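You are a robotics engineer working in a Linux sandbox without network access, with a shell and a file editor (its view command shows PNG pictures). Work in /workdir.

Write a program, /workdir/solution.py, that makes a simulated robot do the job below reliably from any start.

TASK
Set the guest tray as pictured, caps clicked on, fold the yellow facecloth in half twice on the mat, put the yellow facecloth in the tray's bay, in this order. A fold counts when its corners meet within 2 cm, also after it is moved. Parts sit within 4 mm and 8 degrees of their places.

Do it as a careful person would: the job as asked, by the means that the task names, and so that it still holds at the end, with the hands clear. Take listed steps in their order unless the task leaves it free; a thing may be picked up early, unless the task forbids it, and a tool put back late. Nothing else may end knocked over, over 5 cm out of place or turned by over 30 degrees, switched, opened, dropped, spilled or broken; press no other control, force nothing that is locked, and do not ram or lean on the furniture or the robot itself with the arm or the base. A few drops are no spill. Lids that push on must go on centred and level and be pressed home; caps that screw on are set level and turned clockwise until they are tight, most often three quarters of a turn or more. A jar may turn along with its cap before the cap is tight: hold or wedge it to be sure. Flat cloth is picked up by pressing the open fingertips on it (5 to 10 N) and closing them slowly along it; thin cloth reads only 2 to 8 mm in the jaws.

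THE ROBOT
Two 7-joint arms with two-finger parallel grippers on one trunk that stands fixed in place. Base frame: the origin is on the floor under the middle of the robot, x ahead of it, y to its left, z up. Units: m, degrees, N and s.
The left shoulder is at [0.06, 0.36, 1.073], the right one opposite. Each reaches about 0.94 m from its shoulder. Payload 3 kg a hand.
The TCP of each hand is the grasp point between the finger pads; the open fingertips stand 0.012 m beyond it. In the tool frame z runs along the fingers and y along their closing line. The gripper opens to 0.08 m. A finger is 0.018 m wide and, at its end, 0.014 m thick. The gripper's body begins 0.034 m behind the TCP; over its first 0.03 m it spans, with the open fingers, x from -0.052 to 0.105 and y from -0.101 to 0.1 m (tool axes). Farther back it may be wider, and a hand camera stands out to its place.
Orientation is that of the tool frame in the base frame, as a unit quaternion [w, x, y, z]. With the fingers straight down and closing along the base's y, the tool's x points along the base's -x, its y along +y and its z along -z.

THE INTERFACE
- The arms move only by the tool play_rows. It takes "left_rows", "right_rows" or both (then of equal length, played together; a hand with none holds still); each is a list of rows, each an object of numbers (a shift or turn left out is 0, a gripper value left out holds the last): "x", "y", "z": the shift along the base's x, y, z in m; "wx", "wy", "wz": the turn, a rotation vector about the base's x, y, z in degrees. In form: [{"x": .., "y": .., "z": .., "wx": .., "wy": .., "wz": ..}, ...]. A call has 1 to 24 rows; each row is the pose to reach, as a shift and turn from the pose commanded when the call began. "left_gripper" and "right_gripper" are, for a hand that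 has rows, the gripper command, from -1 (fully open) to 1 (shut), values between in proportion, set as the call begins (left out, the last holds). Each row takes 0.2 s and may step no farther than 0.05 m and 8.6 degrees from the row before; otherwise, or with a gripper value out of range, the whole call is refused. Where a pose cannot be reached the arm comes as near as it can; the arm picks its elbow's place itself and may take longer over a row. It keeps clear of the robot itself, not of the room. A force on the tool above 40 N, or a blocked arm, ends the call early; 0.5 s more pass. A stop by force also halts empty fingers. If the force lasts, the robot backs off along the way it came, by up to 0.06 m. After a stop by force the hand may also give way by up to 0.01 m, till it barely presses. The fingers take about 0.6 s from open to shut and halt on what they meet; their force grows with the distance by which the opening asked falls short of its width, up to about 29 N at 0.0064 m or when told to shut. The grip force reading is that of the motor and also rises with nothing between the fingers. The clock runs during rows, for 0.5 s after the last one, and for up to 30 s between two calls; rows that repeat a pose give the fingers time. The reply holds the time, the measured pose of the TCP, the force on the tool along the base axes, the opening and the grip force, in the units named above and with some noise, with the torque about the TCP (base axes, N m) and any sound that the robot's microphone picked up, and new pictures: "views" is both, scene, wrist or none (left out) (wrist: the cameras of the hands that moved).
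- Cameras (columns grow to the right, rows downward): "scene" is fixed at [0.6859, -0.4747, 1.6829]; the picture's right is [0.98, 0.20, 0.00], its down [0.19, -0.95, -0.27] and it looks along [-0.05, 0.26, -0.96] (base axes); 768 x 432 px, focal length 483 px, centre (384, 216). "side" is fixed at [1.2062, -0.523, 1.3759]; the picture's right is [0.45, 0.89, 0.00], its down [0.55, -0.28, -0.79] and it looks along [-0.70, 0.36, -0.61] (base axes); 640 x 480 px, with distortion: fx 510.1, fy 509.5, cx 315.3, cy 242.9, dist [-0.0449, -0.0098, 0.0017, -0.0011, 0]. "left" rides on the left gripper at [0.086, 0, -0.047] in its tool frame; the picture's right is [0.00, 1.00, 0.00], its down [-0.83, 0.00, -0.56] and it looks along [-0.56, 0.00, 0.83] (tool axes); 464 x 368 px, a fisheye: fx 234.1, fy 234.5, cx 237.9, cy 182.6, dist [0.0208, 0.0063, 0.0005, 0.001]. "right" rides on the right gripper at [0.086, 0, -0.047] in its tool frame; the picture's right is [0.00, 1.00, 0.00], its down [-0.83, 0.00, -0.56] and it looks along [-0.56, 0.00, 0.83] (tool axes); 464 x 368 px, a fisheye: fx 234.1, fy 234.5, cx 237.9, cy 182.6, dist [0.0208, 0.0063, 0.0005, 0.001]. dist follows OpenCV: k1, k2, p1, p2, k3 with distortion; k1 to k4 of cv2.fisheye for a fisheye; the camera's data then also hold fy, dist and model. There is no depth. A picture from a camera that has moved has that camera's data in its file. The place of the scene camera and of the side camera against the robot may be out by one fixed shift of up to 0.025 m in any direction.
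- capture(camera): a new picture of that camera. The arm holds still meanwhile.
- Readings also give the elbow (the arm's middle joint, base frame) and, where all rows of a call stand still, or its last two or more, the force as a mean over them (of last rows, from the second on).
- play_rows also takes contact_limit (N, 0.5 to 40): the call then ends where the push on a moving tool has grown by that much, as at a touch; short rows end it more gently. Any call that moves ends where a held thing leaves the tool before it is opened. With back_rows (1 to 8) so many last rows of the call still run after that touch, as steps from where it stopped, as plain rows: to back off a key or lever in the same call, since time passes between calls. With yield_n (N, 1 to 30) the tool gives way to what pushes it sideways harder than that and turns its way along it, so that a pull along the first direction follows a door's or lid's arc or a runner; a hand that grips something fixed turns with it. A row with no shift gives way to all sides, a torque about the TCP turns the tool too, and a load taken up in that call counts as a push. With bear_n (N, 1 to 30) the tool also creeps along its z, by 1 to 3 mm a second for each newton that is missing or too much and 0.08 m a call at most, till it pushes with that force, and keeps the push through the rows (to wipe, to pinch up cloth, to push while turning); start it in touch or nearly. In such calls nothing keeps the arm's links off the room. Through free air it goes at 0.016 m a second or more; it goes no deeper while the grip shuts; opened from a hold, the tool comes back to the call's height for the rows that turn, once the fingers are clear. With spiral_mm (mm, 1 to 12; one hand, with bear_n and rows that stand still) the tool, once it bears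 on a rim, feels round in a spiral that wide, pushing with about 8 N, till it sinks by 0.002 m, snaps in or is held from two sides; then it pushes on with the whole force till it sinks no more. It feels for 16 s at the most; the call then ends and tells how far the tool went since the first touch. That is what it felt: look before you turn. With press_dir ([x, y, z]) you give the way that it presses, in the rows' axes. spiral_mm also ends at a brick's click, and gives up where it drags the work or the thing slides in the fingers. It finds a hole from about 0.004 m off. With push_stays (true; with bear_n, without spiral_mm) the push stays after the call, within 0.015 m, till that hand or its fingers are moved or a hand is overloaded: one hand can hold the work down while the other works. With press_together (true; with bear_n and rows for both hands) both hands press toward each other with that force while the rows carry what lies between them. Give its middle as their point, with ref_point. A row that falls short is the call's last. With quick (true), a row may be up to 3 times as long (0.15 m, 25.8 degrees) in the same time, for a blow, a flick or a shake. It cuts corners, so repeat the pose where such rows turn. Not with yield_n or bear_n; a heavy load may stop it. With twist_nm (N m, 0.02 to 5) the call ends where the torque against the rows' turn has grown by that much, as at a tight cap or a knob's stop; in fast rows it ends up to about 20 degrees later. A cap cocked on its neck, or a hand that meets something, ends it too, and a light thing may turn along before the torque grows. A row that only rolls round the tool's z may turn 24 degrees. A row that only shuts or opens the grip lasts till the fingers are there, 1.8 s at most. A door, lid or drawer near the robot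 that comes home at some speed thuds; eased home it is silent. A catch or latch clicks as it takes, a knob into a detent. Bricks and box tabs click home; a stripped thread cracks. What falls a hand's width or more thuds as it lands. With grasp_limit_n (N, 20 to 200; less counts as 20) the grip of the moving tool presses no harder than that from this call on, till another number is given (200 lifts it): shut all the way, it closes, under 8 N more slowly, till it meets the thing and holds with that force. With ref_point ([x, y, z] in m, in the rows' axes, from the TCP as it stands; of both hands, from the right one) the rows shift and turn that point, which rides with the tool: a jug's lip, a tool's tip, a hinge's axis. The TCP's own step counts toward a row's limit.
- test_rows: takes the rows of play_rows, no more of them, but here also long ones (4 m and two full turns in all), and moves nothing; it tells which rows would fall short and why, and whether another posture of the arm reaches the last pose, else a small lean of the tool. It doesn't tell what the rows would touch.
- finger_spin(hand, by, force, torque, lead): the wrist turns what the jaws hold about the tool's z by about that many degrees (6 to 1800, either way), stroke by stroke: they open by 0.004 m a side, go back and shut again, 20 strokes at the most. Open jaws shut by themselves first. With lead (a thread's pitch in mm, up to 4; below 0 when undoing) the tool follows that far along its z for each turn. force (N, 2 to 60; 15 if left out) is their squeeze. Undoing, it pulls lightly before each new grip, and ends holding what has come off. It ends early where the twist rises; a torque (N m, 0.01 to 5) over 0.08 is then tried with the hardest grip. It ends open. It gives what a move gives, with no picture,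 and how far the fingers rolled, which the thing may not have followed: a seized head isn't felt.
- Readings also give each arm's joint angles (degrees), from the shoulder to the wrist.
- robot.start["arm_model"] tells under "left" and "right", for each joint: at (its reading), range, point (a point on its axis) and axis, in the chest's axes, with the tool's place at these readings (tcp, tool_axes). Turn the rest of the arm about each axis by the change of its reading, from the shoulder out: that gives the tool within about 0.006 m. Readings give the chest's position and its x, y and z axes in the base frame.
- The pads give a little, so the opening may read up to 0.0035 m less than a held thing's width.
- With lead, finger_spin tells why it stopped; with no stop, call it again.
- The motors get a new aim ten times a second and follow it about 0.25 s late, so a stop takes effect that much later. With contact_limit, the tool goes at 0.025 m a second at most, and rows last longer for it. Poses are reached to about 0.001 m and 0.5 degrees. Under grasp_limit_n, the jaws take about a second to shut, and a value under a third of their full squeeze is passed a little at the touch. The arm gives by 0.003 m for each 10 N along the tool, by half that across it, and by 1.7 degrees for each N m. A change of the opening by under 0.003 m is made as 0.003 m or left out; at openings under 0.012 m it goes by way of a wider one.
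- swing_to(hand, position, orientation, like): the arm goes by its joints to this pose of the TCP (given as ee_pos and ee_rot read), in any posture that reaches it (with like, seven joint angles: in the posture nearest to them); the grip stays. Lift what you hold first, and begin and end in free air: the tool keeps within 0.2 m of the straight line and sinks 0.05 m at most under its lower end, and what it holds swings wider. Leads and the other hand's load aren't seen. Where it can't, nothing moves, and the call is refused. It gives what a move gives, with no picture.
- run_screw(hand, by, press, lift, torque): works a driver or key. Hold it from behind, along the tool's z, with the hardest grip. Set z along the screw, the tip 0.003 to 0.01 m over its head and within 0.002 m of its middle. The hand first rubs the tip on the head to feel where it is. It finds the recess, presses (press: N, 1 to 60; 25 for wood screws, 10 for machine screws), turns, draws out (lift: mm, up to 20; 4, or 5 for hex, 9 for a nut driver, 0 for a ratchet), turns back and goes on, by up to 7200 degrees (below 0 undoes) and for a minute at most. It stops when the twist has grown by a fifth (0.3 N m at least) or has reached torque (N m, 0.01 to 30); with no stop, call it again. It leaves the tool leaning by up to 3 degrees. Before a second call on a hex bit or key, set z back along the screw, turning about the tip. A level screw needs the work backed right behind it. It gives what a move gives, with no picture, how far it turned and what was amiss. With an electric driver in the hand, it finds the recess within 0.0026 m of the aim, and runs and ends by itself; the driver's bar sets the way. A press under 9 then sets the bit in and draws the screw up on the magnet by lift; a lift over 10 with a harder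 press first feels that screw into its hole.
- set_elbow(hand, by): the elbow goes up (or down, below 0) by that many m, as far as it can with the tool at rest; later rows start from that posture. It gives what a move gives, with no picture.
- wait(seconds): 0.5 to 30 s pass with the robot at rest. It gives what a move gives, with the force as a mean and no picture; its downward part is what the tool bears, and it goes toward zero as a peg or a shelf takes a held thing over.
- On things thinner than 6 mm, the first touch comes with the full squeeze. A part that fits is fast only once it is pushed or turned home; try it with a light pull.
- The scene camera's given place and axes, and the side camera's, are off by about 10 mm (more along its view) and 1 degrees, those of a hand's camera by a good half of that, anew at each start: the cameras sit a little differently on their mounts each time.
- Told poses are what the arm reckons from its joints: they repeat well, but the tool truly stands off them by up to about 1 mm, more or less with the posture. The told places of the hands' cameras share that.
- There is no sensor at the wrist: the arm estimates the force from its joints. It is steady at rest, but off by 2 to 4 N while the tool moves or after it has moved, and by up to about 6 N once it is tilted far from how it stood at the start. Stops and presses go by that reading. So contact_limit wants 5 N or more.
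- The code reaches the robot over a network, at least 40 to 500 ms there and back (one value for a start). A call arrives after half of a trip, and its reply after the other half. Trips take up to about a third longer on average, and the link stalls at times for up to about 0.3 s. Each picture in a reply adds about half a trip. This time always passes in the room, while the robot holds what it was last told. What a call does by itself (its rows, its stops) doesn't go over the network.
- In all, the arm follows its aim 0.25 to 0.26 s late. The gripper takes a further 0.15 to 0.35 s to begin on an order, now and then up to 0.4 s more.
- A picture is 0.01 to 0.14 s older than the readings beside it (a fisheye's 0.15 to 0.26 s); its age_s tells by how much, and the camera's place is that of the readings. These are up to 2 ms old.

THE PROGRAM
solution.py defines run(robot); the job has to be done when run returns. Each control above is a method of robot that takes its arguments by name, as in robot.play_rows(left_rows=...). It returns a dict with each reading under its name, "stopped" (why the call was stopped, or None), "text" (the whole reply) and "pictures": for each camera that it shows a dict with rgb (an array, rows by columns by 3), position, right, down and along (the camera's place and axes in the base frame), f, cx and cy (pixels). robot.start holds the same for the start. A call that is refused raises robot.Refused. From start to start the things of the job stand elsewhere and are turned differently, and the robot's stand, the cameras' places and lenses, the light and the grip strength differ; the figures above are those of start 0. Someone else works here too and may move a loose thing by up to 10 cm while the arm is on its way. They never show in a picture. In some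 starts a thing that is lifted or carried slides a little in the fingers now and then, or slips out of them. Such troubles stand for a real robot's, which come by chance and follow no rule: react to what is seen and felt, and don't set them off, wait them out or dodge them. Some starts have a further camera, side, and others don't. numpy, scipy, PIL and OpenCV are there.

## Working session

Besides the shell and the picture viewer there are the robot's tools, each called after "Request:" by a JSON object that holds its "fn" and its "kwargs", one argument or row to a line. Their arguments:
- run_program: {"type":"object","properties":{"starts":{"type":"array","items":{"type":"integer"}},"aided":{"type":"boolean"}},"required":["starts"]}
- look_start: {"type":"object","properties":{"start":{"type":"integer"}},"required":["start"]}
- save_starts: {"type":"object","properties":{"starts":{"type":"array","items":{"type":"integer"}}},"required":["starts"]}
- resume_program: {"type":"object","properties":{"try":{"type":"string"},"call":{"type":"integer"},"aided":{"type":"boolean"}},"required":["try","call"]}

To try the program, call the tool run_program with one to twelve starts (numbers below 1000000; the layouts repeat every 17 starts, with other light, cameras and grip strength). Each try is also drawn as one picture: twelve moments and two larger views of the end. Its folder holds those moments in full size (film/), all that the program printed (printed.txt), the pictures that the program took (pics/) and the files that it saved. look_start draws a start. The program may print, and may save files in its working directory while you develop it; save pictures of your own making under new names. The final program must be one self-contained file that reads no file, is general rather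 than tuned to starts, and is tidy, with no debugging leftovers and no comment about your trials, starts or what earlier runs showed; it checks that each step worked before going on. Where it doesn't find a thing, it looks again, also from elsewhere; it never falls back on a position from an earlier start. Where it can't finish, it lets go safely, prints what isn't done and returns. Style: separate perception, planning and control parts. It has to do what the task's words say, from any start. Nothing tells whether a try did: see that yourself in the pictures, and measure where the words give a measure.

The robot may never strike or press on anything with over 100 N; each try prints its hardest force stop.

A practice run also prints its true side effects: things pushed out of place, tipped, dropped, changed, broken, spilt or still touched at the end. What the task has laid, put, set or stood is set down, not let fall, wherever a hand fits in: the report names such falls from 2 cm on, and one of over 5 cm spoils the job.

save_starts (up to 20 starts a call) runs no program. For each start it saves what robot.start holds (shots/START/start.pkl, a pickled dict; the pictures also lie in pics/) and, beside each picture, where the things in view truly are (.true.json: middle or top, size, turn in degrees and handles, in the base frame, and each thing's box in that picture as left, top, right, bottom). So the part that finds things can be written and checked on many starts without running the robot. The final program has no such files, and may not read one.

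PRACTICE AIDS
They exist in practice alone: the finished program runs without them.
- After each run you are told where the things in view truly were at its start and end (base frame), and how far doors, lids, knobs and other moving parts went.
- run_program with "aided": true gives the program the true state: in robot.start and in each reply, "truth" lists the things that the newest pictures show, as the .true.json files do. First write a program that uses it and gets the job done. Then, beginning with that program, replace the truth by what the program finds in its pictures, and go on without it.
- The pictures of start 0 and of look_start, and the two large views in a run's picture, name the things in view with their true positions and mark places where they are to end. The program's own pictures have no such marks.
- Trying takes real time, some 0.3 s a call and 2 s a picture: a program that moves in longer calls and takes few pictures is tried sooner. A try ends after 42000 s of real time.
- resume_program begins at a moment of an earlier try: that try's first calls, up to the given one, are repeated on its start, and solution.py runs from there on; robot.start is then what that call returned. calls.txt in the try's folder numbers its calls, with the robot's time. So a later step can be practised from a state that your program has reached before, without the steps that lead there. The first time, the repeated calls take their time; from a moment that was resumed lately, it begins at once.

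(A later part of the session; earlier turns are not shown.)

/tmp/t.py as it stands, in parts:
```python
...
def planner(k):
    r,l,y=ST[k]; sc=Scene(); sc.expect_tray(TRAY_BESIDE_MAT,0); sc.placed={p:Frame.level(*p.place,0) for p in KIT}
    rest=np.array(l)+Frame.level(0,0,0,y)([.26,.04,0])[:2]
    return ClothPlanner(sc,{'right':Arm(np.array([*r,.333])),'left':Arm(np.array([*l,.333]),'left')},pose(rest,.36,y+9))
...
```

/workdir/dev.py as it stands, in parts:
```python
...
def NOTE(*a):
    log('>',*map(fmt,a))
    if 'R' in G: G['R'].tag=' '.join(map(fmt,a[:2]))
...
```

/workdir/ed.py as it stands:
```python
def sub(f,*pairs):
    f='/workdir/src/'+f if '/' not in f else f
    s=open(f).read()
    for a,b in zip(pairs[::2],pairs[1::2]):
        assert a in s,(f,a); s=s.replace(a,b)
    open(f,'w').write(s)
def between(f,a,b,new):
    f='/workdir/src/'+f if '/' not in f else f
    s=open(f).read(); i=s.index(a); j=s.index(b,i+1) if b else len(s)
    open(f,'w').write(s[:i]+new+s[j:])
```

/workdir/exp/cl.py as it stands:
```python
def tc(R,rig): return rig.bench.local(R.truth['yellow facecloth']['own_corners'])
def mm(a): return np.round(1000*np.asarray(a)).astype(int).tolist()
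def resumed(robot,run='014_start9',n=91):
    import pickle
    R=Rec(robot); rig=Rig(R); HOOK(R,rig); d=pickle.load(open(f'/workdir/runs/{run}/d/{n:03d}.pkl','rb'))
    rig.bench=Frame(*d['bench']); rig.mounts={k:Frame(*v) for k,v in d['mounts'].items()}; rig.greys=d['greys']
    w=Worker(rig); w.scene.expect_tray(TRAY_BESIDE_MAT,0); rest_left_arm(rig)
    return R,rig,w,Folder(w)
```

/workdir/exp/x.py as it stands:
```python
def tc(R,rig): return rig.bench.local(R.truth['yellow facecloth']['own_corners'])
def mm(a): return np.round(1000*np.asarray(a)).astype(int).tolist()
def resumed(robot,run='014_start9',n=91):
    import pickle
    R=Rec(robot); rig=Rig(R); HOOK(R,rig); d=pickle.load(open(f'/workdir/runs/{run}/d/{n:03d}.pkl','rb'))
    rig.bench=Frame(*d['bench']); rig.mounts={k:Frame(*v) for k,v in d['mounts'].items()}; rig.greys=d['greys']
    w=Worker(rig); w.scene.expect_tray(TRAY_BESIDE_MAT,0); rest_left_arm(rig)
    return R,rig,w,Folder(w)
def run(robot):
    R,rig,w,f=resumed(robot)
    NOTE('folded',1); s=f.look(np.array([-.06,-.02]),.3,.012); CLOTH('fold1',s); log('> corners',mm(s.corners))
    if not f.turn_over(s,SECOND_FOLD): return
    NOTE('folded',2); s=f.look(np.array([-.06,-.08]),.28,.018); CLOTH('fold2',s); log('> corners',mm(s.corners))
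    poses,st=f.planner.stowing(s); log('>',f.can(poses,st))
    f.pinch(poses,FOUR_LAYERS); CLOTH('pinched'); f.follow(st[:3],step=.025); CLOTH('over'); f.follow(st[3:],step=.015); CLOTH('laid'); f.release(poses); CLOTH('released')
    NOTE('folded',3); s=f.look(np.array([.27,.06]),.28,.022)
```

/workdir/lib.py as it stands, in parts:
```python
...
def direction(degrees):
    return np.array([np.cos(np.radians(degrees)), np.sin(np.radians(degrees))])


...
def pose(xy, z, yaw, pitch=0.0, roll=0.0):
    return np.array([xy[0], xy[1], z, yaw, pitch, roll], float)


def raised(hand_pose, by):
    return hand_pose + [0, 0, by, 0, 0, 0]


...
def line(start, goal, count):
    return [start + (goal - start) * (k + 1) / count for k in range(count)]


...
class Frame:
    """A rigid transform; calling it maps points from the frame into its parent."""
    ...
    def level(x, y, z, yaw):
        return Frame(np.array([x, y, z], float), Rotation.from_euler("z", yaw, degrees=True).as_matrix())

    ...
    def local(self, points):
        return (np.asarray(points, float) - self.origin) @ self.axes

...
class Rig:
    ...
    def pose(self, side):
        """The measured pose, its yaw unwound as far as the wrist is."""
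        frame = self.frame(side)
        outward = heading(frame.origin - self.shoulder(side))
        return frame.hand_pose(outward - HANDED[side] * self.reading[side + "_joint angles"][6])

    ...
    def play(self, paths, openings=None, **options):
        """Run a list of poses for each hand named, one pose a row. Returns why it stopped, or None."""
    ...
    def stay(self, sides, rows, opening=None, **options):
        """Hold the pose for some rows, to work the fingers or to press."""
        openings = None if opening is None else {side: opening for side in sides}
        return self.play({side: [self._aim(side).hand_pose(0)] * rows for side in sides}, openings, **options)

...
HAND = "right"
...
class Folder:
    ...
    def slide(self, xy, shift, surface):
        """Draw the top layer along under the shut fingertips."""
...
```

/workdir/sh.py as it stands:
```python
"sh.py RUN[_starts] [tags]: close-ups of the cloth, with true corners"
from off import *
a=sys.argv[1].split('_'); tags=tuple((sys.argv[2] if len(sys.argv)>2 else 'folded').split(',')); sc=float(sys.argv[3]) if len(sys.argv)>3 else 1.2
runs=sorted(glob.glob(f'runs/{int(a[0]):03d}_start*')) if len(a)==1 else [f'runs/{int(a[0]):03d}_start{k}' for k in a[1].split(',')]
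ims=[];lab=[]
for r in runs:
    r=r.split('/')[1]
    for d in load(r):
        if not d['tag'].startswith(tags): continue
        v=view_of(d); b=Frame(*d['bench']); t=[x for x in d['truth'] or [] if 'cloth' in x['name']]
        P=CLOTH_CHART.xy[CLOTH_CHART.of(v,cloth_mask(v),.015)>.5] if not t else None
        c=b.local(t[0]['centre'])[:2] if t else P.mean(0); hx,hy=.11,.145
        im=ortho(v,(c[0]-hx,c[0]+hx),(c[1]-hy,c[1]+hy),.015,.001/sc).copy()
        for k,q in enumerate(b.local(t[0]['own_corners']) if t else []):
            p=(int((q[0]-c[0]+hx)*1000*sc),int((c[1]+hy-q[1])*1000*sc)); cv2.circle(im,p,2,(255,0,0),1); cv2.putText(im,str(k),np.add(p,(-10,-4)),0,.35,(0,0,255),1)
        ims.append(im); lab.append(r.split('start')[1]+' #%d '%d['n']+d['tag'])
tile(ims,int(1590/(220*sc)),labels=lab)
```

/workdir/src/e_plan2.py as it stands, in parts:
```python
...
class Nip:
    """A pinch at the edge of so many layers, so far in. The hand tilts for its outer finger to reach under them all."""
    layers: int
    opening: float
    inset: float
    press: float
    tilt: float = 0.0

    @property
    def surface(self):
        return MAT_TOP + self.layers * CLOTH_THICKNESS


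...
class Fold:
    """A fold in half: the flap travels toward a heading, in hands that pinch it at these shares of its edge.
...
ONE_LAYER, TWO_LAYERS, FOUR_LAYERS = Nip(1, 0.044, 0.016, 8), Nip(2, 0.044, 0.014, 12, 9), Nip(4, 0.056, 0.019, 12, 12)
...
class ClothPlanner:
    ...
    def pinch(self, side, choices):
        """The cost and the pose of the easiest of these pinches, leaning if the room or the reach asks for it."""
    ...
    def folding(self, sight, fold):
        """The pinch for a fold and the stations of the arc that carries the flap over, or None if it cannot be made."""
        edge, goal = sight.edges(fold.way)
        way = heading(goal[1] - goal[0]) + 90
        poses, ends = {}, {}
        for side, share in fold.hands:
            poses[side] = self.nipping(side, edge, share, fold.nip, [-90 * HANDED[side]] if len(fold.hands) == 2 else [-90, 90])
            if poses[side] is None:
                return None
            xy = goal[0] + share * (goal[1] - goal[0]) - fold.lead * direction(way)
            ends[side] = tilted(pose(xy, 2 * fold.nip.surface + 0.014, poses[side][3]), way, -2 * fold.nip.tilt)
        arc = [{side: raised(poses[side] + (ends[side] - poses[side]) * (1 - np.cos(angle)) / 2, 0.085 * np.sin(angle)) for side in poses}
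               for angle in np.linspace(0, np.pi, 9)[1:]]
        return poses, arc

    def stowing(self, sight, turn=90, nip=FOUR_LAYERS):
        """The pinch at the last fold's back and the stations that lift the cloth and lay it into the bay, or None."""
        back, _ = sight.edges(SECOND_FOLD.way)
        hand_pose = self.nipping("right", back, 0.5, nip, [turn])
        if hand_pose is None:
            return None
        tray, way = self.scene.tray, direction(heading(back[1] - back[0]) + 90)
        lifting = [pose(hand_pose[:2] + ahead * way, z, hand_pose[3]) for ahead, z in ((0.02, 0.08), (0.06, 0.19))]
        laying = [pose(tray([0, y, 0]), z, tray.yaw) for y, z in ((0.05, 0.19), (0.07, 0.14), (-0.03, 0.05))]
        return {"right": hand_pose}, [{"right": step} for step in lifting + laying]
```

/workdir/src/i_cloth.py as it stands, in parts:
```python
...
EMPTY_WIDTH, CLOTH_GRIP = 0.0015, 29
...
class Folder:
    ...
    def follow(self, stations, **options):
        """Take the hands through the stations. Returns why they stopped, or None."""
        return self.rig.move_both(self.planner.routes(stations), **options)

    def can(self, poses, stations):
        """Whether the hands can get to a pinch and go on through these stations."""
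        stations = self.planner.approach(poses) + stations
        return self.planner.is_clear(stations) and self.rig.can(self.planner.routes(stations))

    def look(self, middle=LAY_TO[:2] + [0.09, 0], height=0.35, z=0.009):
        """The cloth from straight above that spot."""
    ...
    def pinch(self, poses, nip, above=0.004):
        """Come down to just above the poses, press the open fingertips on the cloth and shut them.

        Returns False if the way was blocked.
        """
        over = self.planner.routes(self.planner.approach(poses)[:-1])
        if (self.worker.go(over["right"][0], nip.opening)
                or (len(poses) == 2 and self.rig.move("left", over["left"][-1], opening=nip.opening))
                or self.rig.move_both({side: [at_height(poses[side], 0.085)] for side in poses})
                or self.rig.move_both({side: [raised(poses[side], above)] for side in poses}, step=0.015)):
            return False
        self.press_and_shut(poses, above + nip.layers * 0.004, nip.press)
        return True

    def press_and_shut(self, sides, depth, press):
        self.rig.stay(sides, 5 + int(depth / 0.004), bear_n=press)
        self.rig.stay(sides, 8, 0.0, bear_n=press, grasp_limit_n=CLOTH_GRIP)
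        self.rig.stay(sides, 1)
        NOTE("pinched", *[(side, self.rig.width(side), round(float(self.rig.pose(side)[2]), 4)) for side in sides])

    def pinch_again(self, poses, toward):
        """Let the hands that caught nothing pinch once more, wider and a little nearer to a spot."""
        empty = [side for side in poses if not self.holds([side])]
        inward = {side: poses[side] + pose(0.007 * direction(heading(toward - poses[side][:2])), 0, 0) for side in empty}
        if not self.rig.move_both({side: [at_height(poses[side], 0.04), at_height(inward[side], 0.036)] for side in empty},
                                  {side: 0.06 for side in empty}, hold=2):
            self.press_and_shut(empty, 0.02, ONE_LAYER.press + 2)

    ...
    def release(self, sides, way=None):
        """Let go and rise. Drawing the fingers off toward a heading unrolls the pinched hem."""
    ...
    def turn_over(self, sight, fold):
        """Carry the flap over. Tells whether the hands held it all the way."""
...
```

```bash
cd /workdir
cat > /tmp/e.py <<'EOF'
from ed import *
f='src/e_plan2.py'
sub(f,'''    """A pinch at the edge of so many layers, so far in. The hand tilts for its outer finger to reach under them all."""''',
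'''    """A pinch at the edge of so many layers, so far in.

    The hand tilts for its outer finger to reach under them all, and sweeps inward as it shuts
    so that its inner finger does not draw the top layer out of line.
    """''','''    tilt: float = 0.0

    @property''','''    tilt: float = 0.0
    sweep: float = 0.0

    @property''',
'''        laying = [pose(tray([0, y, 0]), z, tray.yaw) for y, z in ((0.05, 0.19), (0.07, 0.14), (-0.03, 0.05))]''',
'''        laying = [pose(tray([0, y, 0]), z, tray.yaw) for y, z in ((-0.07, 0.19), (-0.07, 0.14), (0.035, 0.05))]''')
f='src/i_cloth.py'
sub(f,'''        self.press_and_shut(poses, above + nip.layers * 0.004, nip.press)
        return True

    def press_and_shut(self, sides, depth, press):
        self.rig.stay(sides, 5 + int(depth / 0.004), bear_n=press)
        self.rig.stay(sides, 8, 0.0, bear_n=press, grasp_limit_n=CLOTH_GRIP)
        self.rig.stay(sides, 1)
''','''        self.press_and_shut(poses, above + nip.layers * 0.004, nip)
        return True

    def press_and_shut(self, sides, depth, nip):
        self.rig.stay(sides, 5 + int(depth / 0.004), bear_n=nip.press)
        if nip.sweep:
            start = self.worker.pose
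            end = start + pose(nip.sweep * direction(start[3] + 90 * np.sign(start[5])), 0, 0)
            self.rig.play({HAND: line(start, end, 4)}, {HAND: 0.0}, bear_n=nip.press, grasp_limit_n=CLOTH_GRIP)
        self.rig.stay(sides, 4 if nip.sweep else 8, 0.0, bear_n=nip.press, grasp_limit_n=CLOTH_GRIP)
        self.rig.stay(sides, 1)
''','self.press_and_shut(empty, 0.02, ONE_LAYER.press + 2)','self.press_and_shut(empty, 0.02, ONE_LAYER)')
EOF
./py /tmp/e.py
cat >> exp/cl.py <<'EOF'
def pop():
    L=open('/workdir/exp/queue').read().strip().split('\n'); open('/workdir/exp/queue','w').write('\n'.join(L[1:])); log('> PARAMS',L[0]); return eval('dict(%s)'%L[0])
def rel(R,rig,way,what):
    C=tc(R,rig); F=Frame.level(*C[1,:2],0,way); log('> REL',what,'(along,left,z) of 2,3,0:',mm(F.local(C[[2,3,0]])),'c1',mm(C[1]))
EOF
cat exp/cl.py - > exp/x.py <<'EOF'
def run(robot):
    R,rig,w,f=resumed(robot); P=pop()
    fold=Fold(-90,(("right",P.get('share',.45)),),Nip(2,*P['nip']),P['lead'])
    NOTE('folded',1); s=f.look(np.array([-.06,-.02]),.3,.012)
    if not f.turn_over(s,fold): return
    NOTE('folded',2); s=f.look(np.array([-.06,-.08]),.28,.018); rel(R,rig,-83,'fold2')
    nip=Nip(4,*P['nip4'])
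    poses,st=f.planner.stowing(s,90,nip); log('>',f.can(poses,st))
    f.pinch(poses,nip); rel(R,rig,-83,'pinched'); f.follow(st[:3],step=.025); rel(R,rig,-90,'over'); f.follow(st[3:],step=.015); rel(R,rig,-90,'laid'); f.release(poses)
    NOTE('folded',3); s=f.look(np.array([.27,.06]),.28,.022); rel(R,rig,-90,'end')
EOF
python build.py exp/x.py
cat > exp/queue <<'EOF'
nip=(.044,.014,12,9,.02),lead=.025,nip4=(.056,.017,12,12,.024)
nip=(.044,.010,12,9,.032),lead=.02,nip4=(.056,.012,12,14,.034)
EOF
cat > res.sh <<'EOF'
#!/bin/bash
for n in "$@"; do for r in runs/$(printf %03d $n)_start*; do echo == $r; grep -E "^> (PARAMS|REL|pinched|slide|False|M)|STOP" $r/log.txt | cut -c1-200; tail -3 $r/printed.txt; done; done
EOF
chmod +x res.sh
```

```text
(no output)
```

Request:
{"fn": "resume_program", "kwargs": {
  "try": "020_start9",
  "call": 109,
  "aided": true
}}

```text
start 9: the program ran to its end; ended at 321 s after 38 calls; force stops 0; side effects: none; picture: runs/024_start9/film.png
truly, at the start (base frame, m): soap dish middle [0.819, -0.462, 0.749], turned -41.0 degrees; soap rest middle [0.785, -0.536, 0.746], turned -25.0 degrees; guest soap middle [0.726, -0.433, 0.749], turned 52.0 degrees; cotton pot middle [0.785, -0.378, 0.763], turned -48.0 degrees; pot lid middle [0.67, -0.383, 0.749], turned -51.0 degrees; shampoo bottle middle [0.653, -0.245, 0.78], turned -59.0 degrees; lotion bottle middle [0.612, -0.344, 0.78], turned -114.0 degrees; shower gel bottle middle [0.699, -0.278, 0.78], turned -42.0 degrees; bath oil bottle middle [0.658, -0.312, 0.78], turned -54.0 degrees; bottle cap middle [0.58, -0.289, 0.748], turned -26.0 degrees; bottle cap middle [0.523, -0.321, 0.748], turned -112.0 degrees; bottle cap middle [0.562, -0.364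, 0.748], turned -154.0 degrees; bottle cap middle [0.683, -0.472, 0.748], turned 129.0 degrees; yellow facecloth middle [0.478, -0.055, 0.765], its own corners [[0.387, -0.092, 0.755], [0.467, -0.075, 0.746], [0.606, -0.125, 0.758], [0.385, -0.063, 0.759]], 32% lying open; mat top [0.531, -0.056, 0.743], turned -45.0 degrees; tray's bay top [0.778, -0.19, 0.748], turned -45.0 degrees
truly, at the end (base frame, m): soap dish middle [0.819, -0.462, 0.749], turned -41.0 degrees; soap rest middle [0.785, -0.536, 0.746], turned -25.0 degrees; guest soap middle [0.726, -0.433, 0.749], turned 52.0 degrees; cotton pot middle [0.785, -0.378, 0.763], turned -48.0 degrees; pot lid middle [0.67, -0.383, 0.749], turned -51.0 degrees; shampoo bottle middle [0.653, -0.245, 0.78], turned -59.0 degrees; lotion bottle middle [0.612, -0.344, 0.78], turned -114.0 degrees; shower gel bottle middle [0.699, -0.278, 0.78], turned -42.0 degrees; bath oil bottle middle [0.658, -0.312, 0.78], turned -54.0 degrees; bottle cap middle [0.58, -0.289, 0.748], turned -26.0 degrees; bottle cap middle [0.523, -0.321, 0.748], turned -112.0 degrees; bottle cap middle [0.562, -0.364, 0.748], turned -154.0 degrees; bottle cap middle [0.683, -0.472, 0.748], turned 129.0 degrees; yellow facecloth middle [0.792, -0.174, 0.762], its own corners [[0.704, -0.185, 0.76], [0.727, -0.166, 0.751], [0.717, -0.167, 0.756], [0.699, -0.202, 0.751]], 28% lying open; mat top [0.531, -0.056, 0.743], turned -45.0 degrees; tray's bay top [0.778, -0.19, 0.748], turned -45.0 degrees
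```

Request:
{"fn": "resume_program", "kwargs": {
  "try": "020_start9",
  "call": 109,
  "aided": true
}}

```text
start 9: the program ran to its end; ended at 317 s after 38 calls; force stops 0; side effects: none; picture: runs/025_start9/film.png
truly, at the start (base frame, m): soap dish middle [0.819, -0.462, 0.749], turned -41.0 degrees; soap rest middle [0.785, -0.536, 0.746], turned -25.0 degrees; guest soap middle [0.726, -0.433, 0.749], turned 52.0 degrees; cotton pot middle [0.785, -0.378, 0.763], turned -48.0 degrees; pot lid middle [0.67, -0.383, 0.749], turned -51.0 degrees; shampoo bottle middle [0.653, -0.245, 0.78], turned -59.0 degrees; lotion bottle middle [0.612, -0.344, 0.78], turned -114.0 degrees; shower gel bottle middle [0.699, -0.278, 0.78], turned -42.0 degrees; bath oil bottle middle [0.658, -0.312, 0.78], turned -54.0 degrees; bottle cap middle [0.58, -0.289, 0.748], turned -26.0 degrees; bottle cap middle [0.523, -0.321, 0.748], turned -112.0 degrees; bottle cap middle [0.562, -0.364, 0.748], turned -154.0 degrees; bottle cap middle [0.683, -0.472, 0.748], turned 129.0 degrees; yellow facecloth middle [0.478, -0.055, 0.765], its own corners [[0.387, -0.092, 0.755], [0.467, -0.075, 0.746], [0.606, -0.125, 0.758], [0.385, -0.063, 0.759]], 32% lying open; mat top [0.531, -0.056, 0.743], turned -45.0 degrees; tray's bay top [0.778, -0.19, 0.748], turned -45.0 degrees
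truly, at the end (base frame, m): soap dish middle [0.819, -0.462, 0.749], turned -41.0 degrees; soap rest middle [0.785, -0.536, 0.746], turned -25.0 degrees; guest soap middle [0.726, -0.433, 0.749], turned 52.0 degrees; cotton pot middle [0.785, -0.378, 0.763], turned -48.0 degrees; pot lid middle [0.67, -0.383, 0.749], turned -51.0 degrees; shampoo bottle middle [0.653, -0.245, 0.78], turned -59.0 degrees; lotion bottle middle [0.612, -0.344, 0.78], turned -114.0 degrees; shower gel bottle middle [0.699, -0.278, 0.78], turned -42.0 degrees; bath oil bottle middle [0.658, -0.312, 0.78], turned -54.0 degrees; bottle cap middle [0.58, -0.289, 0.748], turned -26.0 degrees; bottle cap middle [0.523, -0.321, 0.748], turned -112.0 degrees; bottle cap middle [0.562, -0.364, 0.748], turned -154.0 degrees; bottle cap middle [0.683, -0.472, 0.748], turned 129.0 degrees; yellow facecloth middle [0.791, -0.174, 0.763], its own corners [[0.698, -0.178, 0.756], [0.743, -0.162, 0.751], [0.729, -0.15, 0.754], [0.691, -0.196, 0.752]], 29% lying open; mat top [0.531, -0.056, 0.743], turned -45.0 degrees; tray's bay top [0.778, -0.19, 0.748], turned -45.0 degrees
```

```bash
cd /workdir; ./res.sh 24 25; python - <<'EOF'
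from ed import *
sub('sh.py',"runs=sorted(glob.glob(f'runs/{int(a[0]):03d}_start*')) if","runs=[r for n in a[0].split(',') for r in sorted(glob.glob(f'runs/{int(n):03d}_start*'))] if","lab.append(r.split('start')[1]+","lab.append(r.replace('start','')+","hx,hy=.11,.145","hx,hy=.11,(.145 if len(sys.argv)<5 else float(sys.argv[4]))")
EOF
./py sh.py 24,25 "folded 2,folded 3" 1.7 .1
```

```text
== runs/024_start9
> PARAMS nip=(.044,.014,12,9,.02),lead=.025,nip4=(.056,.017,12,12,.024)
> pinched ('right', 0.0112, 0.0196)
> REL fold2 (along,left,z) of 2,3,0: [[-5, -6, 10], [27, 2, 3], [14, 2, 20]] c1 [-102, -148, 6]
> pinched ('right', 0.0133, 0.0236)
> REL pinched (along,left,z) of 2,3,0: [[-5, -6, 10], [27, 2, 3], [16, 0, 18]] c1 [-102, -148, 6]
> REL over (along,left,z) of 2,3,0: [[27, -10, 109], [35, 1, 79], [45, -6, 104]] c1 [218, 23, 95]
> REL laid (along,left,z) of 2,3,0: [[7, -7, 16], [45, 6, 11], [29, -4, 21]] c1 [217, 61, 11]
> REL end (along,left,z) of 2,3,0: [[8, -6, 16], [45, 6, 11], [30, -3, 20]] c1 [217, 61, 11]
== runs/025_start9
> PARAMS nip=(.044,.010,12,9,.032),lead=.02,nip4=(.056,.012,12,14,.034)
> pinched ('right', 0.0099, 0.0197)
> REL fold2 (along,left,z) of 2,3,0: [[-6, -7, 10], [33, -1, 3], [18, 0, 17]] c1 [-102, -145, 6]
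> pinched ('right', 0.018, 0.0237)
> REL pinched (along,left,z) of 2,3,0: [[-2, -7, 10], [42, 1, 3], [26, -1, 11]] c1 [-102, -145, 6]
> REL over (along,left,z) of 2,3,0: [[20, -11, 113], [23, -21, 77], [56, -18, 106]] c1 [228, 16, 100]
> REL laid (along,left,z) of 2,3,0: [[1, -16, 14], [58, -13, 12], [40, -20, 16]] c1 [227, 74, 11]
> REL end (along,left,z) of 2,3,0: [[1, -18, 14], [61, -13, 12], [43, -21, 16]] c1 [226, 75, 11]Traceback (most recent call last):
  File "<stdin>", line 2, in <module>
  File "/workdir/ed.py", line 3, in sub
    s=open(f).read()
      ~~~~^^^
FileNotFoundError: [Errno 2] No such file or directory: '/workdir/src/sh.py'
Traceback (most recent call last):
  File "/workdir/sh.py", line 4, in <module>
    runs=sorted(glob.glob(f'runs/{int(a[0]):03d}_start*')) if len(a)==1 else [f'runs/{int(a[0]):03d}_start{k}' for k in a[1].split(',')]
                                  ~~~^^^^^^
ValueError: invalid literal for int() with base 10: '24,25'
```

View /workdir/v/a.png

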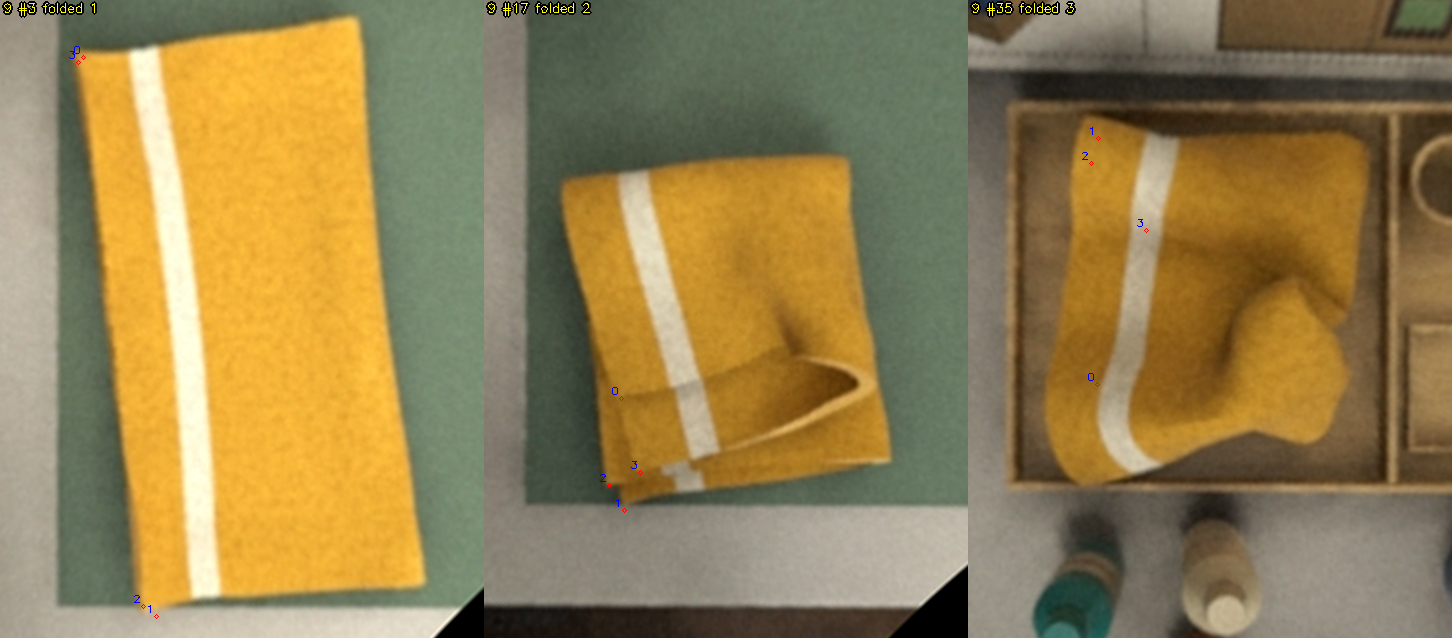

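```bash
cd /workdir && cat ed.py; python - <<'EOF'
from ed import *
sub('../sh.py',"runs=sorted(glob.glob(f'runs/{int(a[0]):03d}_start*')) if","runs=[r for n in a[0].split(',') for r in sorted(glob.glob(f'runs/{int(n):03d}_start*'))] if","lab.append(r.split('start')[1]+","lab.append(r.replace('start','')+","hx,hy=.11,.145","hx,hy=.11,(.145 if len(sys.argv)<5 else float(sys.argv[4]))")
EOF
./py sh.py 24,25 "folded 2,folded 3" 1.7 .1;  grep -v miss runs/024_start9/log.txt | sed -n 10,18p | cut -c1-200
```

```text
def sub(f,*pairs):
    f='/workdir/src/'+f if '/' not in f else f
    s=open(f).read()
    for a,b in zip(pairs[::2],pairs[1::2]):
        assert a in s,(f,a); s=s.replace(a,b)
    open(f,'w').write(s)
def between(f,a,b,new):
    f='/workdir/src/'+f if '/' not in f else f
    s=open(f).read(); i=s.index(a); j=s.index(b,i+1) if b else len(s)
    open(f,'w').write(s[:i]+new+s[j:])
 #8 n=4 t=258.7  r [0.5499, 0.0581, 0.7714] F[0.8, -0.6, 1.7] w43.9 g0  
 #9 n=8 t=260.9 {'bear_n': 12} r [0.5493, 0.0573, 0.7606] F[-2.0, -4.5, 12.4] w43.2 g0  
 #10 n=4 t=262.5 {'right_gripper': 1.0, 'bear_n': 12, 'grasp_limit_n': 29} r [0.5377, 0.0423, 0.7598] F[1.9, 0.3, 8.8] w11.2 g28  
 #11 n=4 t=263.9 {'right_gripper': 1.0, 'bear_n': 12, 'grasp_limit_n': 29} r [0.5377, 0.0424, 0.7596] F[1.4, 0.3, 11.6] w11.2 g28  
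 #12 n=1 t=264.7  r [0.5377, 0.0424, 0.7596] F[1.4, 0.1, 11.6] w11.2 g28  
> pinched ('right', 0.0112, 0.0196)
 #13 n=11 t=267.4  r [0.4822, -0.0294, 0.8532] F[-0.2, -0.9, 1.1] w11.2 g28  
 #14 n=10 t=270.0  r [0.4182, -0.1138, 0.7836] F[0.1, -1.9, 4.1] w11.2 g29  
> CLOTH carried true [[-100, -96, 41], [-102, -148, 9], [-110, -144, 14], [-88, -153, 61]] open 0.24Traceback (most recent call last):
  File "<stdin>", line 2, in <module>
  File "/workdir/ed.py", line 3, in sub
    s=open(f).read()
      ~~~~^^^
FileNotFoundError: [Errno 2] No such file or directory: '../sh.py'
Traceback (most recent call last):
  File "/workdir/sh.py", line 4, in <module>
    runs=sorted(glob.glob(f'runs/{int(a[0]):03d}_start*')) if len(a)==1 else [f'runs/{int(a[0]):03d}_start{k}' for k in a[1].split(',')]
                                  ~~~^^^^^^
ValueError: invalid literal for int() with base 10: '24,25'
```

View /workdir/v/a.png

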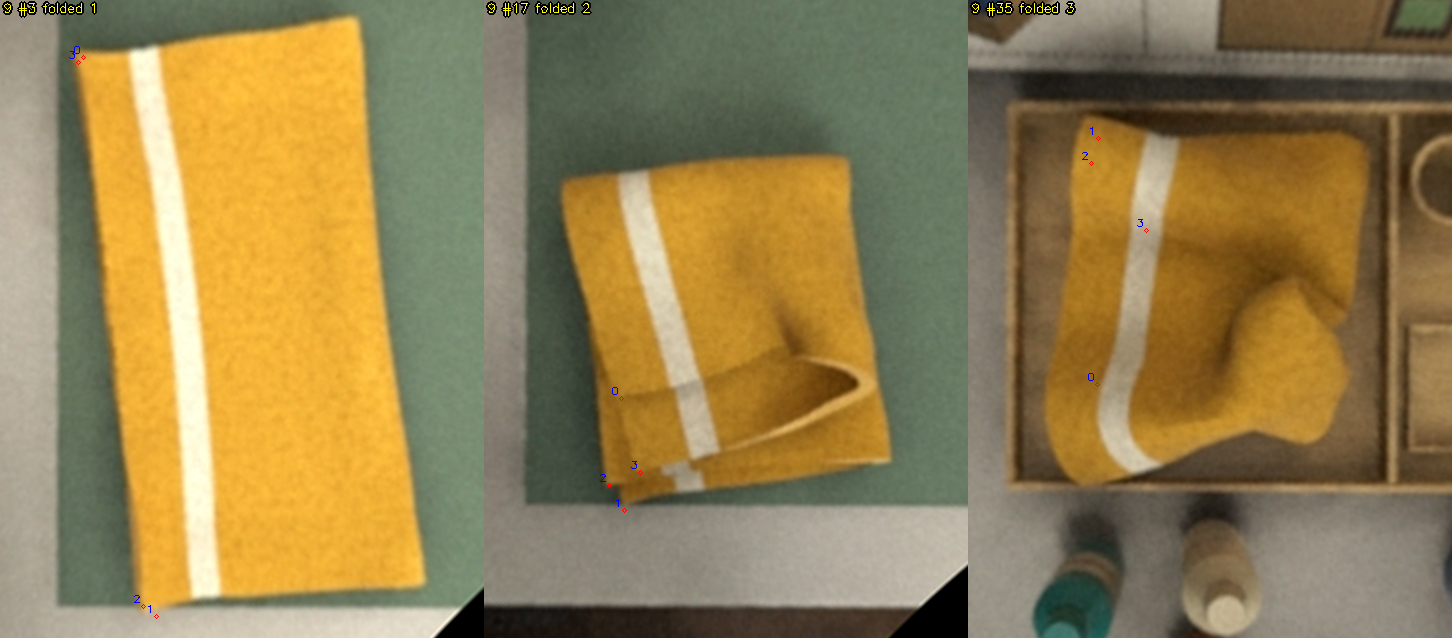

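```bash
cd /workdir && python - <<'EOF'
from ed import *
sub('./sh.py',"runs=sorted(glob.glob(f'runs/{int(a[0]):03d}_start*')) if","runs=[r for n in a[0].split(',') for r in sorted(glob.glob(f'runs/{int(n):03d}_start*'))] if","lab.append(r.split('start')[1]+","lab.append(r.replace('start','')+","hx,hy=.11,.145","hx,hy=.11,(.145 if len(sys.argv)<5 else float(sys.argv[4]))")
EOF
./py sh.py 24,25 "folded 2,folded 3" 1.7 .1 && echo ok
```

```text
ok
```

View /workdir/v/a.png

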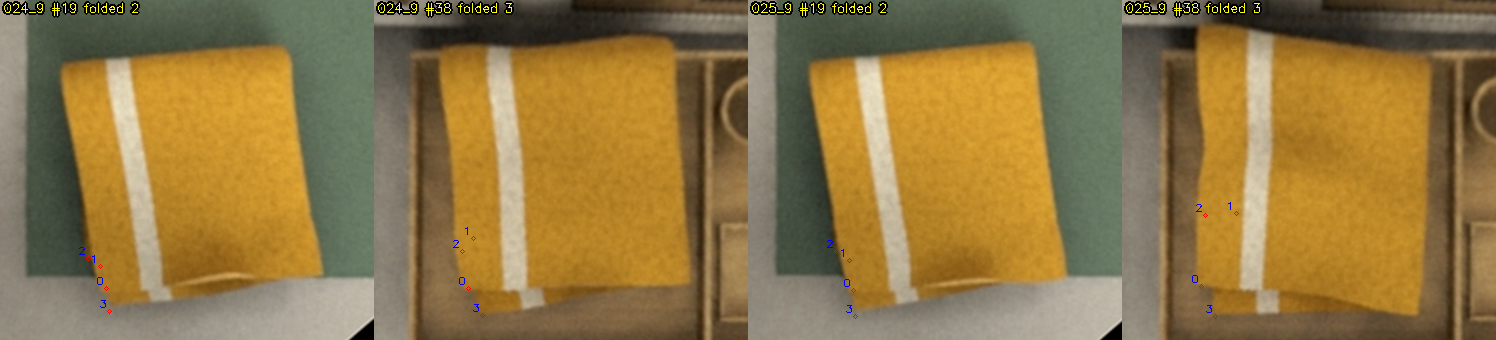

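```bash
cd /workdir
cat > /tmp/e.py <<'EOF'
from ed import *
f='src/e_plan2.py'
sub(f,'''        poses, ends = {}, {}
''','''        poses, starts, ends = {}, {}, {}
''','''            xy = goal[0] + share''','''            starts[side] = poses[side] + pose((fold.nip.sweep + 0.008) * direction(way), 0, 0)
            xy = goal[0] + share''','raised(poses[side] + (ends[side] - poses[side]) *','raised(starts[side] + (ends[side] - starts[side]) *',
'''for ahead, z in ((0.02, 0.08), (0.06, 0.19))]''','''for ahead, z in ((0.035, 0.08), (0.08, 0.19))]''',
'((-0.07, 0.19), (-0.07, 0.14), (0.035, 0.05))','((-0.08, 0.19), (-0.08, 0.14), (0.022, 0.05))')
EOF
./py /tmp/e.py
cat exp/cl.py - > exp/x.py <<'EOF'
def run(robot):
    R,rig,w,f=resumed(robot); P=pop()
    fold=Fold(-90,(("right",P.get('share',.45)),),Nip(2,*P['nip']),P['lead'])
    NOTE('folded',1); s=f.look(np.array([-.06,-.02]),.3,.012)
    if not f.turn_over(s,fold): return
    NOTE('folded',2); s=f.look(np.array([-.06,-.08]),.28,.018); rel(R,rig,-83,'fold2')
    nip=Nip(4,*P['nip4'])
    poses,st=f.planner.stowing(s,90,nip); log('>',f.can(poses,st))
    f.pinch(poses,nip); f.follow(st[:3],step=.025); f.follow(st[3:],step=.015); f.release(poses)
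    NOTE('folded',3); s=f.look(np.array([.27,.06]),.28,.022); rel(R,rig,-90,'end')
    global SLIDE_PRESS
    for (dx,dy),shift,SLIDE_PRESS in P['slides']:
        C=tc(R,rig); f.slide(C[0,:2]+[dx,dy],np.array(shift),.03); rel(R,rig,-90,'slid'); log('> M',dx,dy,shift,mm(tc(R,rig)[[1,2,3,0],:2]-C[[1,2,3,0],:2]))
EOF
python build.py exp/x.py
cat > exp/queue <<'EOF'
nip=(.044,.014,12,9,.02),lead=.037,nip4=(.056,.017,12,12,.008),slides=[((.03,.06),(0,.015),6),((.03,.025),(0,-.015),6),((.025,.025),(-.012,0),6),((.06,.025),(.012,0),6)]
nip=(.044,.012,12,9,.026),lead=.037,nip4=(.056,.017,12,12,.0),slides=[((.03,.06),(0,.015),14),((.03,.025),(0,-.015),14),((.025,.025),(-.012,0),14),((.06,.025),(.012,0),14)]
EOF
```

```text
(no output)
```

Request:
{"fn": "resume_program", "kwargs": {
  "try": "020_start9",
  "call": 109,
  "aided": true
}}

```text
start 9: the program ran to its end; ended at 347 s after 57 calls; force stops 0; side effects: none; picture: runs/026_start9/film.png
truly, at the start (base frame, m): soap dish middle [0.819, -0.462, 0.749], turned -41.0 degrees; soap rest middle [0.785, -0.536, 0.746], turned -25.0 degrees; guest soap middle [0.726, -0.433, 0.749], turned 52.0 degrees; cotton pot middle [0.785, -0.378, 0.763], turned -48.0 degrees; pot lid middle [0.67, -0.383, 0.749], turned -51.0 degrees; shampoo bottle middle [0.653, -0.245, 0.78], turned -59.0 degrees; lotion bottle middle [0.612, -0.344, 0.78], turned -114.0 degrees; shower gel bottle middle [0.699, -0.278, 0.78], turned -42.0 degrees; bath oil bottle middle [0.658, -0.312, 0.78], turned -54.0 degrees; bottle cap middle [0.58, -0.289, 0.748], turned -26.0 degrees; bottle cap middle [0.523, -0.321, 0.748], turned -112.0 degrees; bottle cap middle [0.562, -0.364, 0.748], turned -154.0 degrees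; bottle cap middle [0.683, -0.472, 0.748], turned 129.0 degrees; yellow facecloth middle [0.478, -0.055, 0.765], its own corners [[0.387, -0.092, 0.755], [0.467, -0.075, 0.746], [0.606, -0.125, 0.758], [0.385, -0.063, 0.759]], 32% lying open; mat top [0.531, -0.056, 0.743], turned -45.0 degrees; tray's bay top [0.778, -0.19, 0.748], turned -45.0 degrees
truly, at the end (base frame, m): soap dish middle [0.819, -0.462, 0.749], turned -41.0 degrees; soap rest middle [0.785, -0.536, 0.746], turned -25.0 degrees; guest soap middle [0.726, -0.433, 0.749], turned 52.0 degrees; cotton pot middle [0.785, -0.378, 0.763], turned -48.0 degrees; pot lid middle [0.67, -0.383, 0.749], turned -51.0 degrees; shampoo bottle middle [0.653, -0.245, 0.78], turned -59.0 degrees; lotion bottle middle [0.612, -0.344, 0.78], turned -114.0 degrees; shower gel bottle middle [0.699, -0.278, 0.78], turned -42.0 degrees; bath oil bottle middle [0.658, -0.312, 0.78], turned -54.0 degrees; bottle cap middle [0.58, -0.289, 0.748], turned -26.0 degrees; bottle cap middle [0.523, -0.321, 0.748], turned -112.0 degrees; bottle cap middle [0.562, -0.364, 0.748], turned -154.0 degrees; bottle cap middle [0.683, -0.472, 0.748], turned 129.0 degrees; yellow facecloth middle [0.775, -0.195, 0.76], its own corners [[0.701, -0.18, 0.769], [0.691, -0.198, 0.751], [0.684, -0.199, 0.757], [0.692, -0.216, 0.764]], 28% lying open; mat top [0.531, -0.056, 0.743], turned -45.0 degrees; tray's bay top [0.778, -0.19, 0.748], turned -45.0 degrees
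```

Request:
{"fn": "resume_program", "kwargs": {
  "try": "020_start9",
  "call": 109,
  "aided": true
}}

```text
start 9: the program ran to its end; ended at 347 s after 56 calls; force stops 0; side effects: none; picture: runs/027_start9/film.png
truly, at the start (base frame, m): soap dish middle [0.819, -0.462, 0.749], turned -41.0 degrees; soap rest middle [0.785, -0.536, 0.746], turned -25.0 degrees; guest soap middle [0.726, -0.433, 0.749], turned 52.0 degrees; cotton pot middle [0.785, -0.378, 0.763], turned -48.0 degrees; pot lid middle [0.67, -0.383, 0.749], turned -51.0 degrees; shampoo bottle middle [0.653, -0.245, 0.78], turned -59.0 degrees; lotion bottle middle [0.612, -0.344, 0.78], turned -114.0 degrees; shower gel bottle middle [0.699, -0.278, 0.78], turned -42.0 degrees; bath oil bottle middle [0.658, -0.312, 0.78], turned -54.0 degrees; bottle cap middle [0.58, -0.289, 0.748], turned -26.0 degrees; bottle cap middle [0.523, -0.321, 0.748], turned -112.0 degrees; bottle cap middle [0.562, -0.364, 0.748], turned -154.0 degrees; bottle cap middle [0.683, -0.472, 0.748], turned 129.0 degrees; yellow facecloth middle [0.478, -0.055, 0.765], its own corners [[0.387, -0.092, 0.755], [0.467, -0.075, 0.746], [0.606, -0.125, 0.758], [0.385, -0.063, 0.759]], 32% lying open; mat top [0.531, -0.056, 0.743], turned -45.0 degrees; tray's bay top [0.778, -0.19, 0.748], turned -45.0 degrees
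truly, at the end (base frame, m): soap dish middle [0.819, -0.462, 0.749], turned -41.0 degrees; soap rest middle [0.785, -0.536, 0.746], turned -25.0 degrees; guest soap middle [0.726, -0.433, 0.749], turned 52.0 degrees; cotton pot middle [0.785, -0.378, 0.763], turned -48.0 degrees; pot lid middle [0.67, -0.383, 0.749], turned -51.0 degrees; shampoo bottle middle [0.653, -0.245, 0.78], turned -59.0 degrees; lotion bottle middle [0.612, -0.344, 0.78], turned -114.0 degrees; shower gel bottle middle [0.699, -0.278, 0.78], turned -42.0 degrees; bath oil bottle middle [0.658, -0.312, 0.78], turned -54.0 degrees; bottle cap middle [0.58, -0.289, 0.748], turned -26.0 degrees; bottle cap middle [0.523, -0.321, 0.748], turned -112.0 degrees; bottle cap middle [0.562, -0.364, 0.748], turned -154.0 degrees; bottle cap middle [0.683, -0.472, 0.748], turned 129.0 degrees; yellow facecloth middle [0.777, -0.194, 0.76], its own corners [[0.703, -0.191, 0.768], [0.692, -0.198, 0.751], [0.69, -0.198, 0.757], [0.694, -0.218, 0.76]], 28% lying open; mat top [0.531, -0.056, 0.743], turned -45.0 degrees; tray's bay top [0.778, -0.19, 0.748], turned -45.0 degrees
```

```bash
cd /workdir; ./res.sh 26 27; ./py sh.py 26,27 "folded 2,folded 3" 1.7 .1
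```

```text
== runs/026_start9
> PARAMS nip=(.044,.014,12,9,.02),lead=.037,nip4=(.056,.017,12,12,.008),slides=[((.03,.06),(0,.015),6),((.03,.025),(0,-.015),6),((.025,.025),(-.012,0),6),((.06,.025),(.012,0),6)]
> pinched ('right', 0.0116, 0.0196)
> REL fold2 (along,left,z) of 2,3,0: [[-5, -8, 11], [10, 4, 17], [-11, 1, 23]] c1 [-101, -157, 6]
> pinched ('right', 0.0099, 0.0269)
> REL end (along,left,z) of 2,3,0: [[4, -5, 17], [13, 14, 25], [-19, -2, 28]] c1 [215, 13, 11]
> slide 0.0075 [ 2.1197 -1.2754  4.6   ]
> REL slid (along,left,z) of 2,3,0: [[-1, -6, 17], [0, 8, 26], [-35, -6, 29]] c1 [215, 13, 11]
> M 0.03 0.06 (0, 0.015) [[0, 0], [-1, 4], [-6, 13], [-4, 16]]
> slide 0.0072 [ 0.4947 -0.2127  3.8   ]
> REL slid (along,left,z) of 2,3,0: [[6, -4, 17], [12, 13, 25], [-21, -6, 30]] c1 [215, 13, 11]
> M 0.03 0.025 (0, -0.015) [[0, 0], [3, -7], [5, -12], [0, -14]]
> slide 0.0063 [-0.5674 -1.4135  3.7   ]
> REL slid (along,left,z) of 2,3,0: [[6, -6, 16], [12, 8, 24], [-21, -16, 28]] c1 [215, 13, 11]
> M 0.025 0.025 (-0.012, 0) [[0, 0], [-3, 0], [-6, 0], [-10, 0]]
> slide 0.0073 [ 1.5544 -0.9919  3.6   ]
> REL slid (along,left,z) of 2,3,0: [[6, -4, 17], [12, 13, 24], [-20, -6, 29]] c1 [215, 13, 11]
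> M 0.06 0.025 (0.012, 0) [[0, 0], [2, 1], [6, 0], [10, -1]]
== runs/027_start9
> PARAMS nip=(.044,.012,12,9,.026),lead=.037,nip4=(.056,.017,12,12,.0),slides=[((.03,.06),(0,.015),14),((.03,.025),(0,-.015),14),((.025,.025),(-.012,0),14),((.06,.025),(.012,0),14)]
> pinched ('right', 0.0105, 0.0196)
> REL fold2 (along,left,z) of 2,3,0: [[-5, -8, 11], [11, 2, 16], [-10, 2, 23]] c1 [-101, -157, 6]
> pinched ('right', 0.0126, 0.0246)
> REL end (along,left,z) of 2,3,0: [[7, -3, 18], [17, 14, 25], [-11, 4, 29]] c1 [215, 13, 12]
> slide 0.0025 [-0.8525 -3.2516 11.3   ]
> REL slid (along,left,z) of 2,3,0: [[-1, -4, 17], [6, 11, 22], [-24, 4, 29]] c1 [215, 13, 11]
> M 0.03 0.06 (0, 0.015) [[0, 0], [-1, 8], [-3, 11], [1, 13]]
> slide 0.0021 [-1.2779 -4.0996 12.3   ]
> REL slid (along,left,z) of 2,3,0: [[0, -3, 17], [13, 13, 21], [-13, 1, 29]] c1 [215, 13, 11]
> M 0.03 0.025 (0, -0.015) [[0, 0], [1, -1], [1, -7], [-3, -11]]
> slide 0.0028 [-2.1281 -5.5128 11.4   ]
> REL slid (along,left,z) of 2,3,0: [[0, -4, 17], [13, 11, 22], [-14, -7, 27]] c1 [215, 13, 11]
> M 0.025 0.025 (-0.012, 0) [[0, 0], [-1, 0], [-1, 0], [-8, 1]]
> slide 0.0028 [ 0.8464 -1.6981 11.1   ]
> REL slid (along,left,z) of 2,3,0: [[1, -1, 17], [13, 16, 20], [-13, 3, 28]] c1 [215, 13, 11]
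> M 0.06 0.025 (0.012, 0) [[0, 0], [3, -1], [4, 0], [10, -1]]
```

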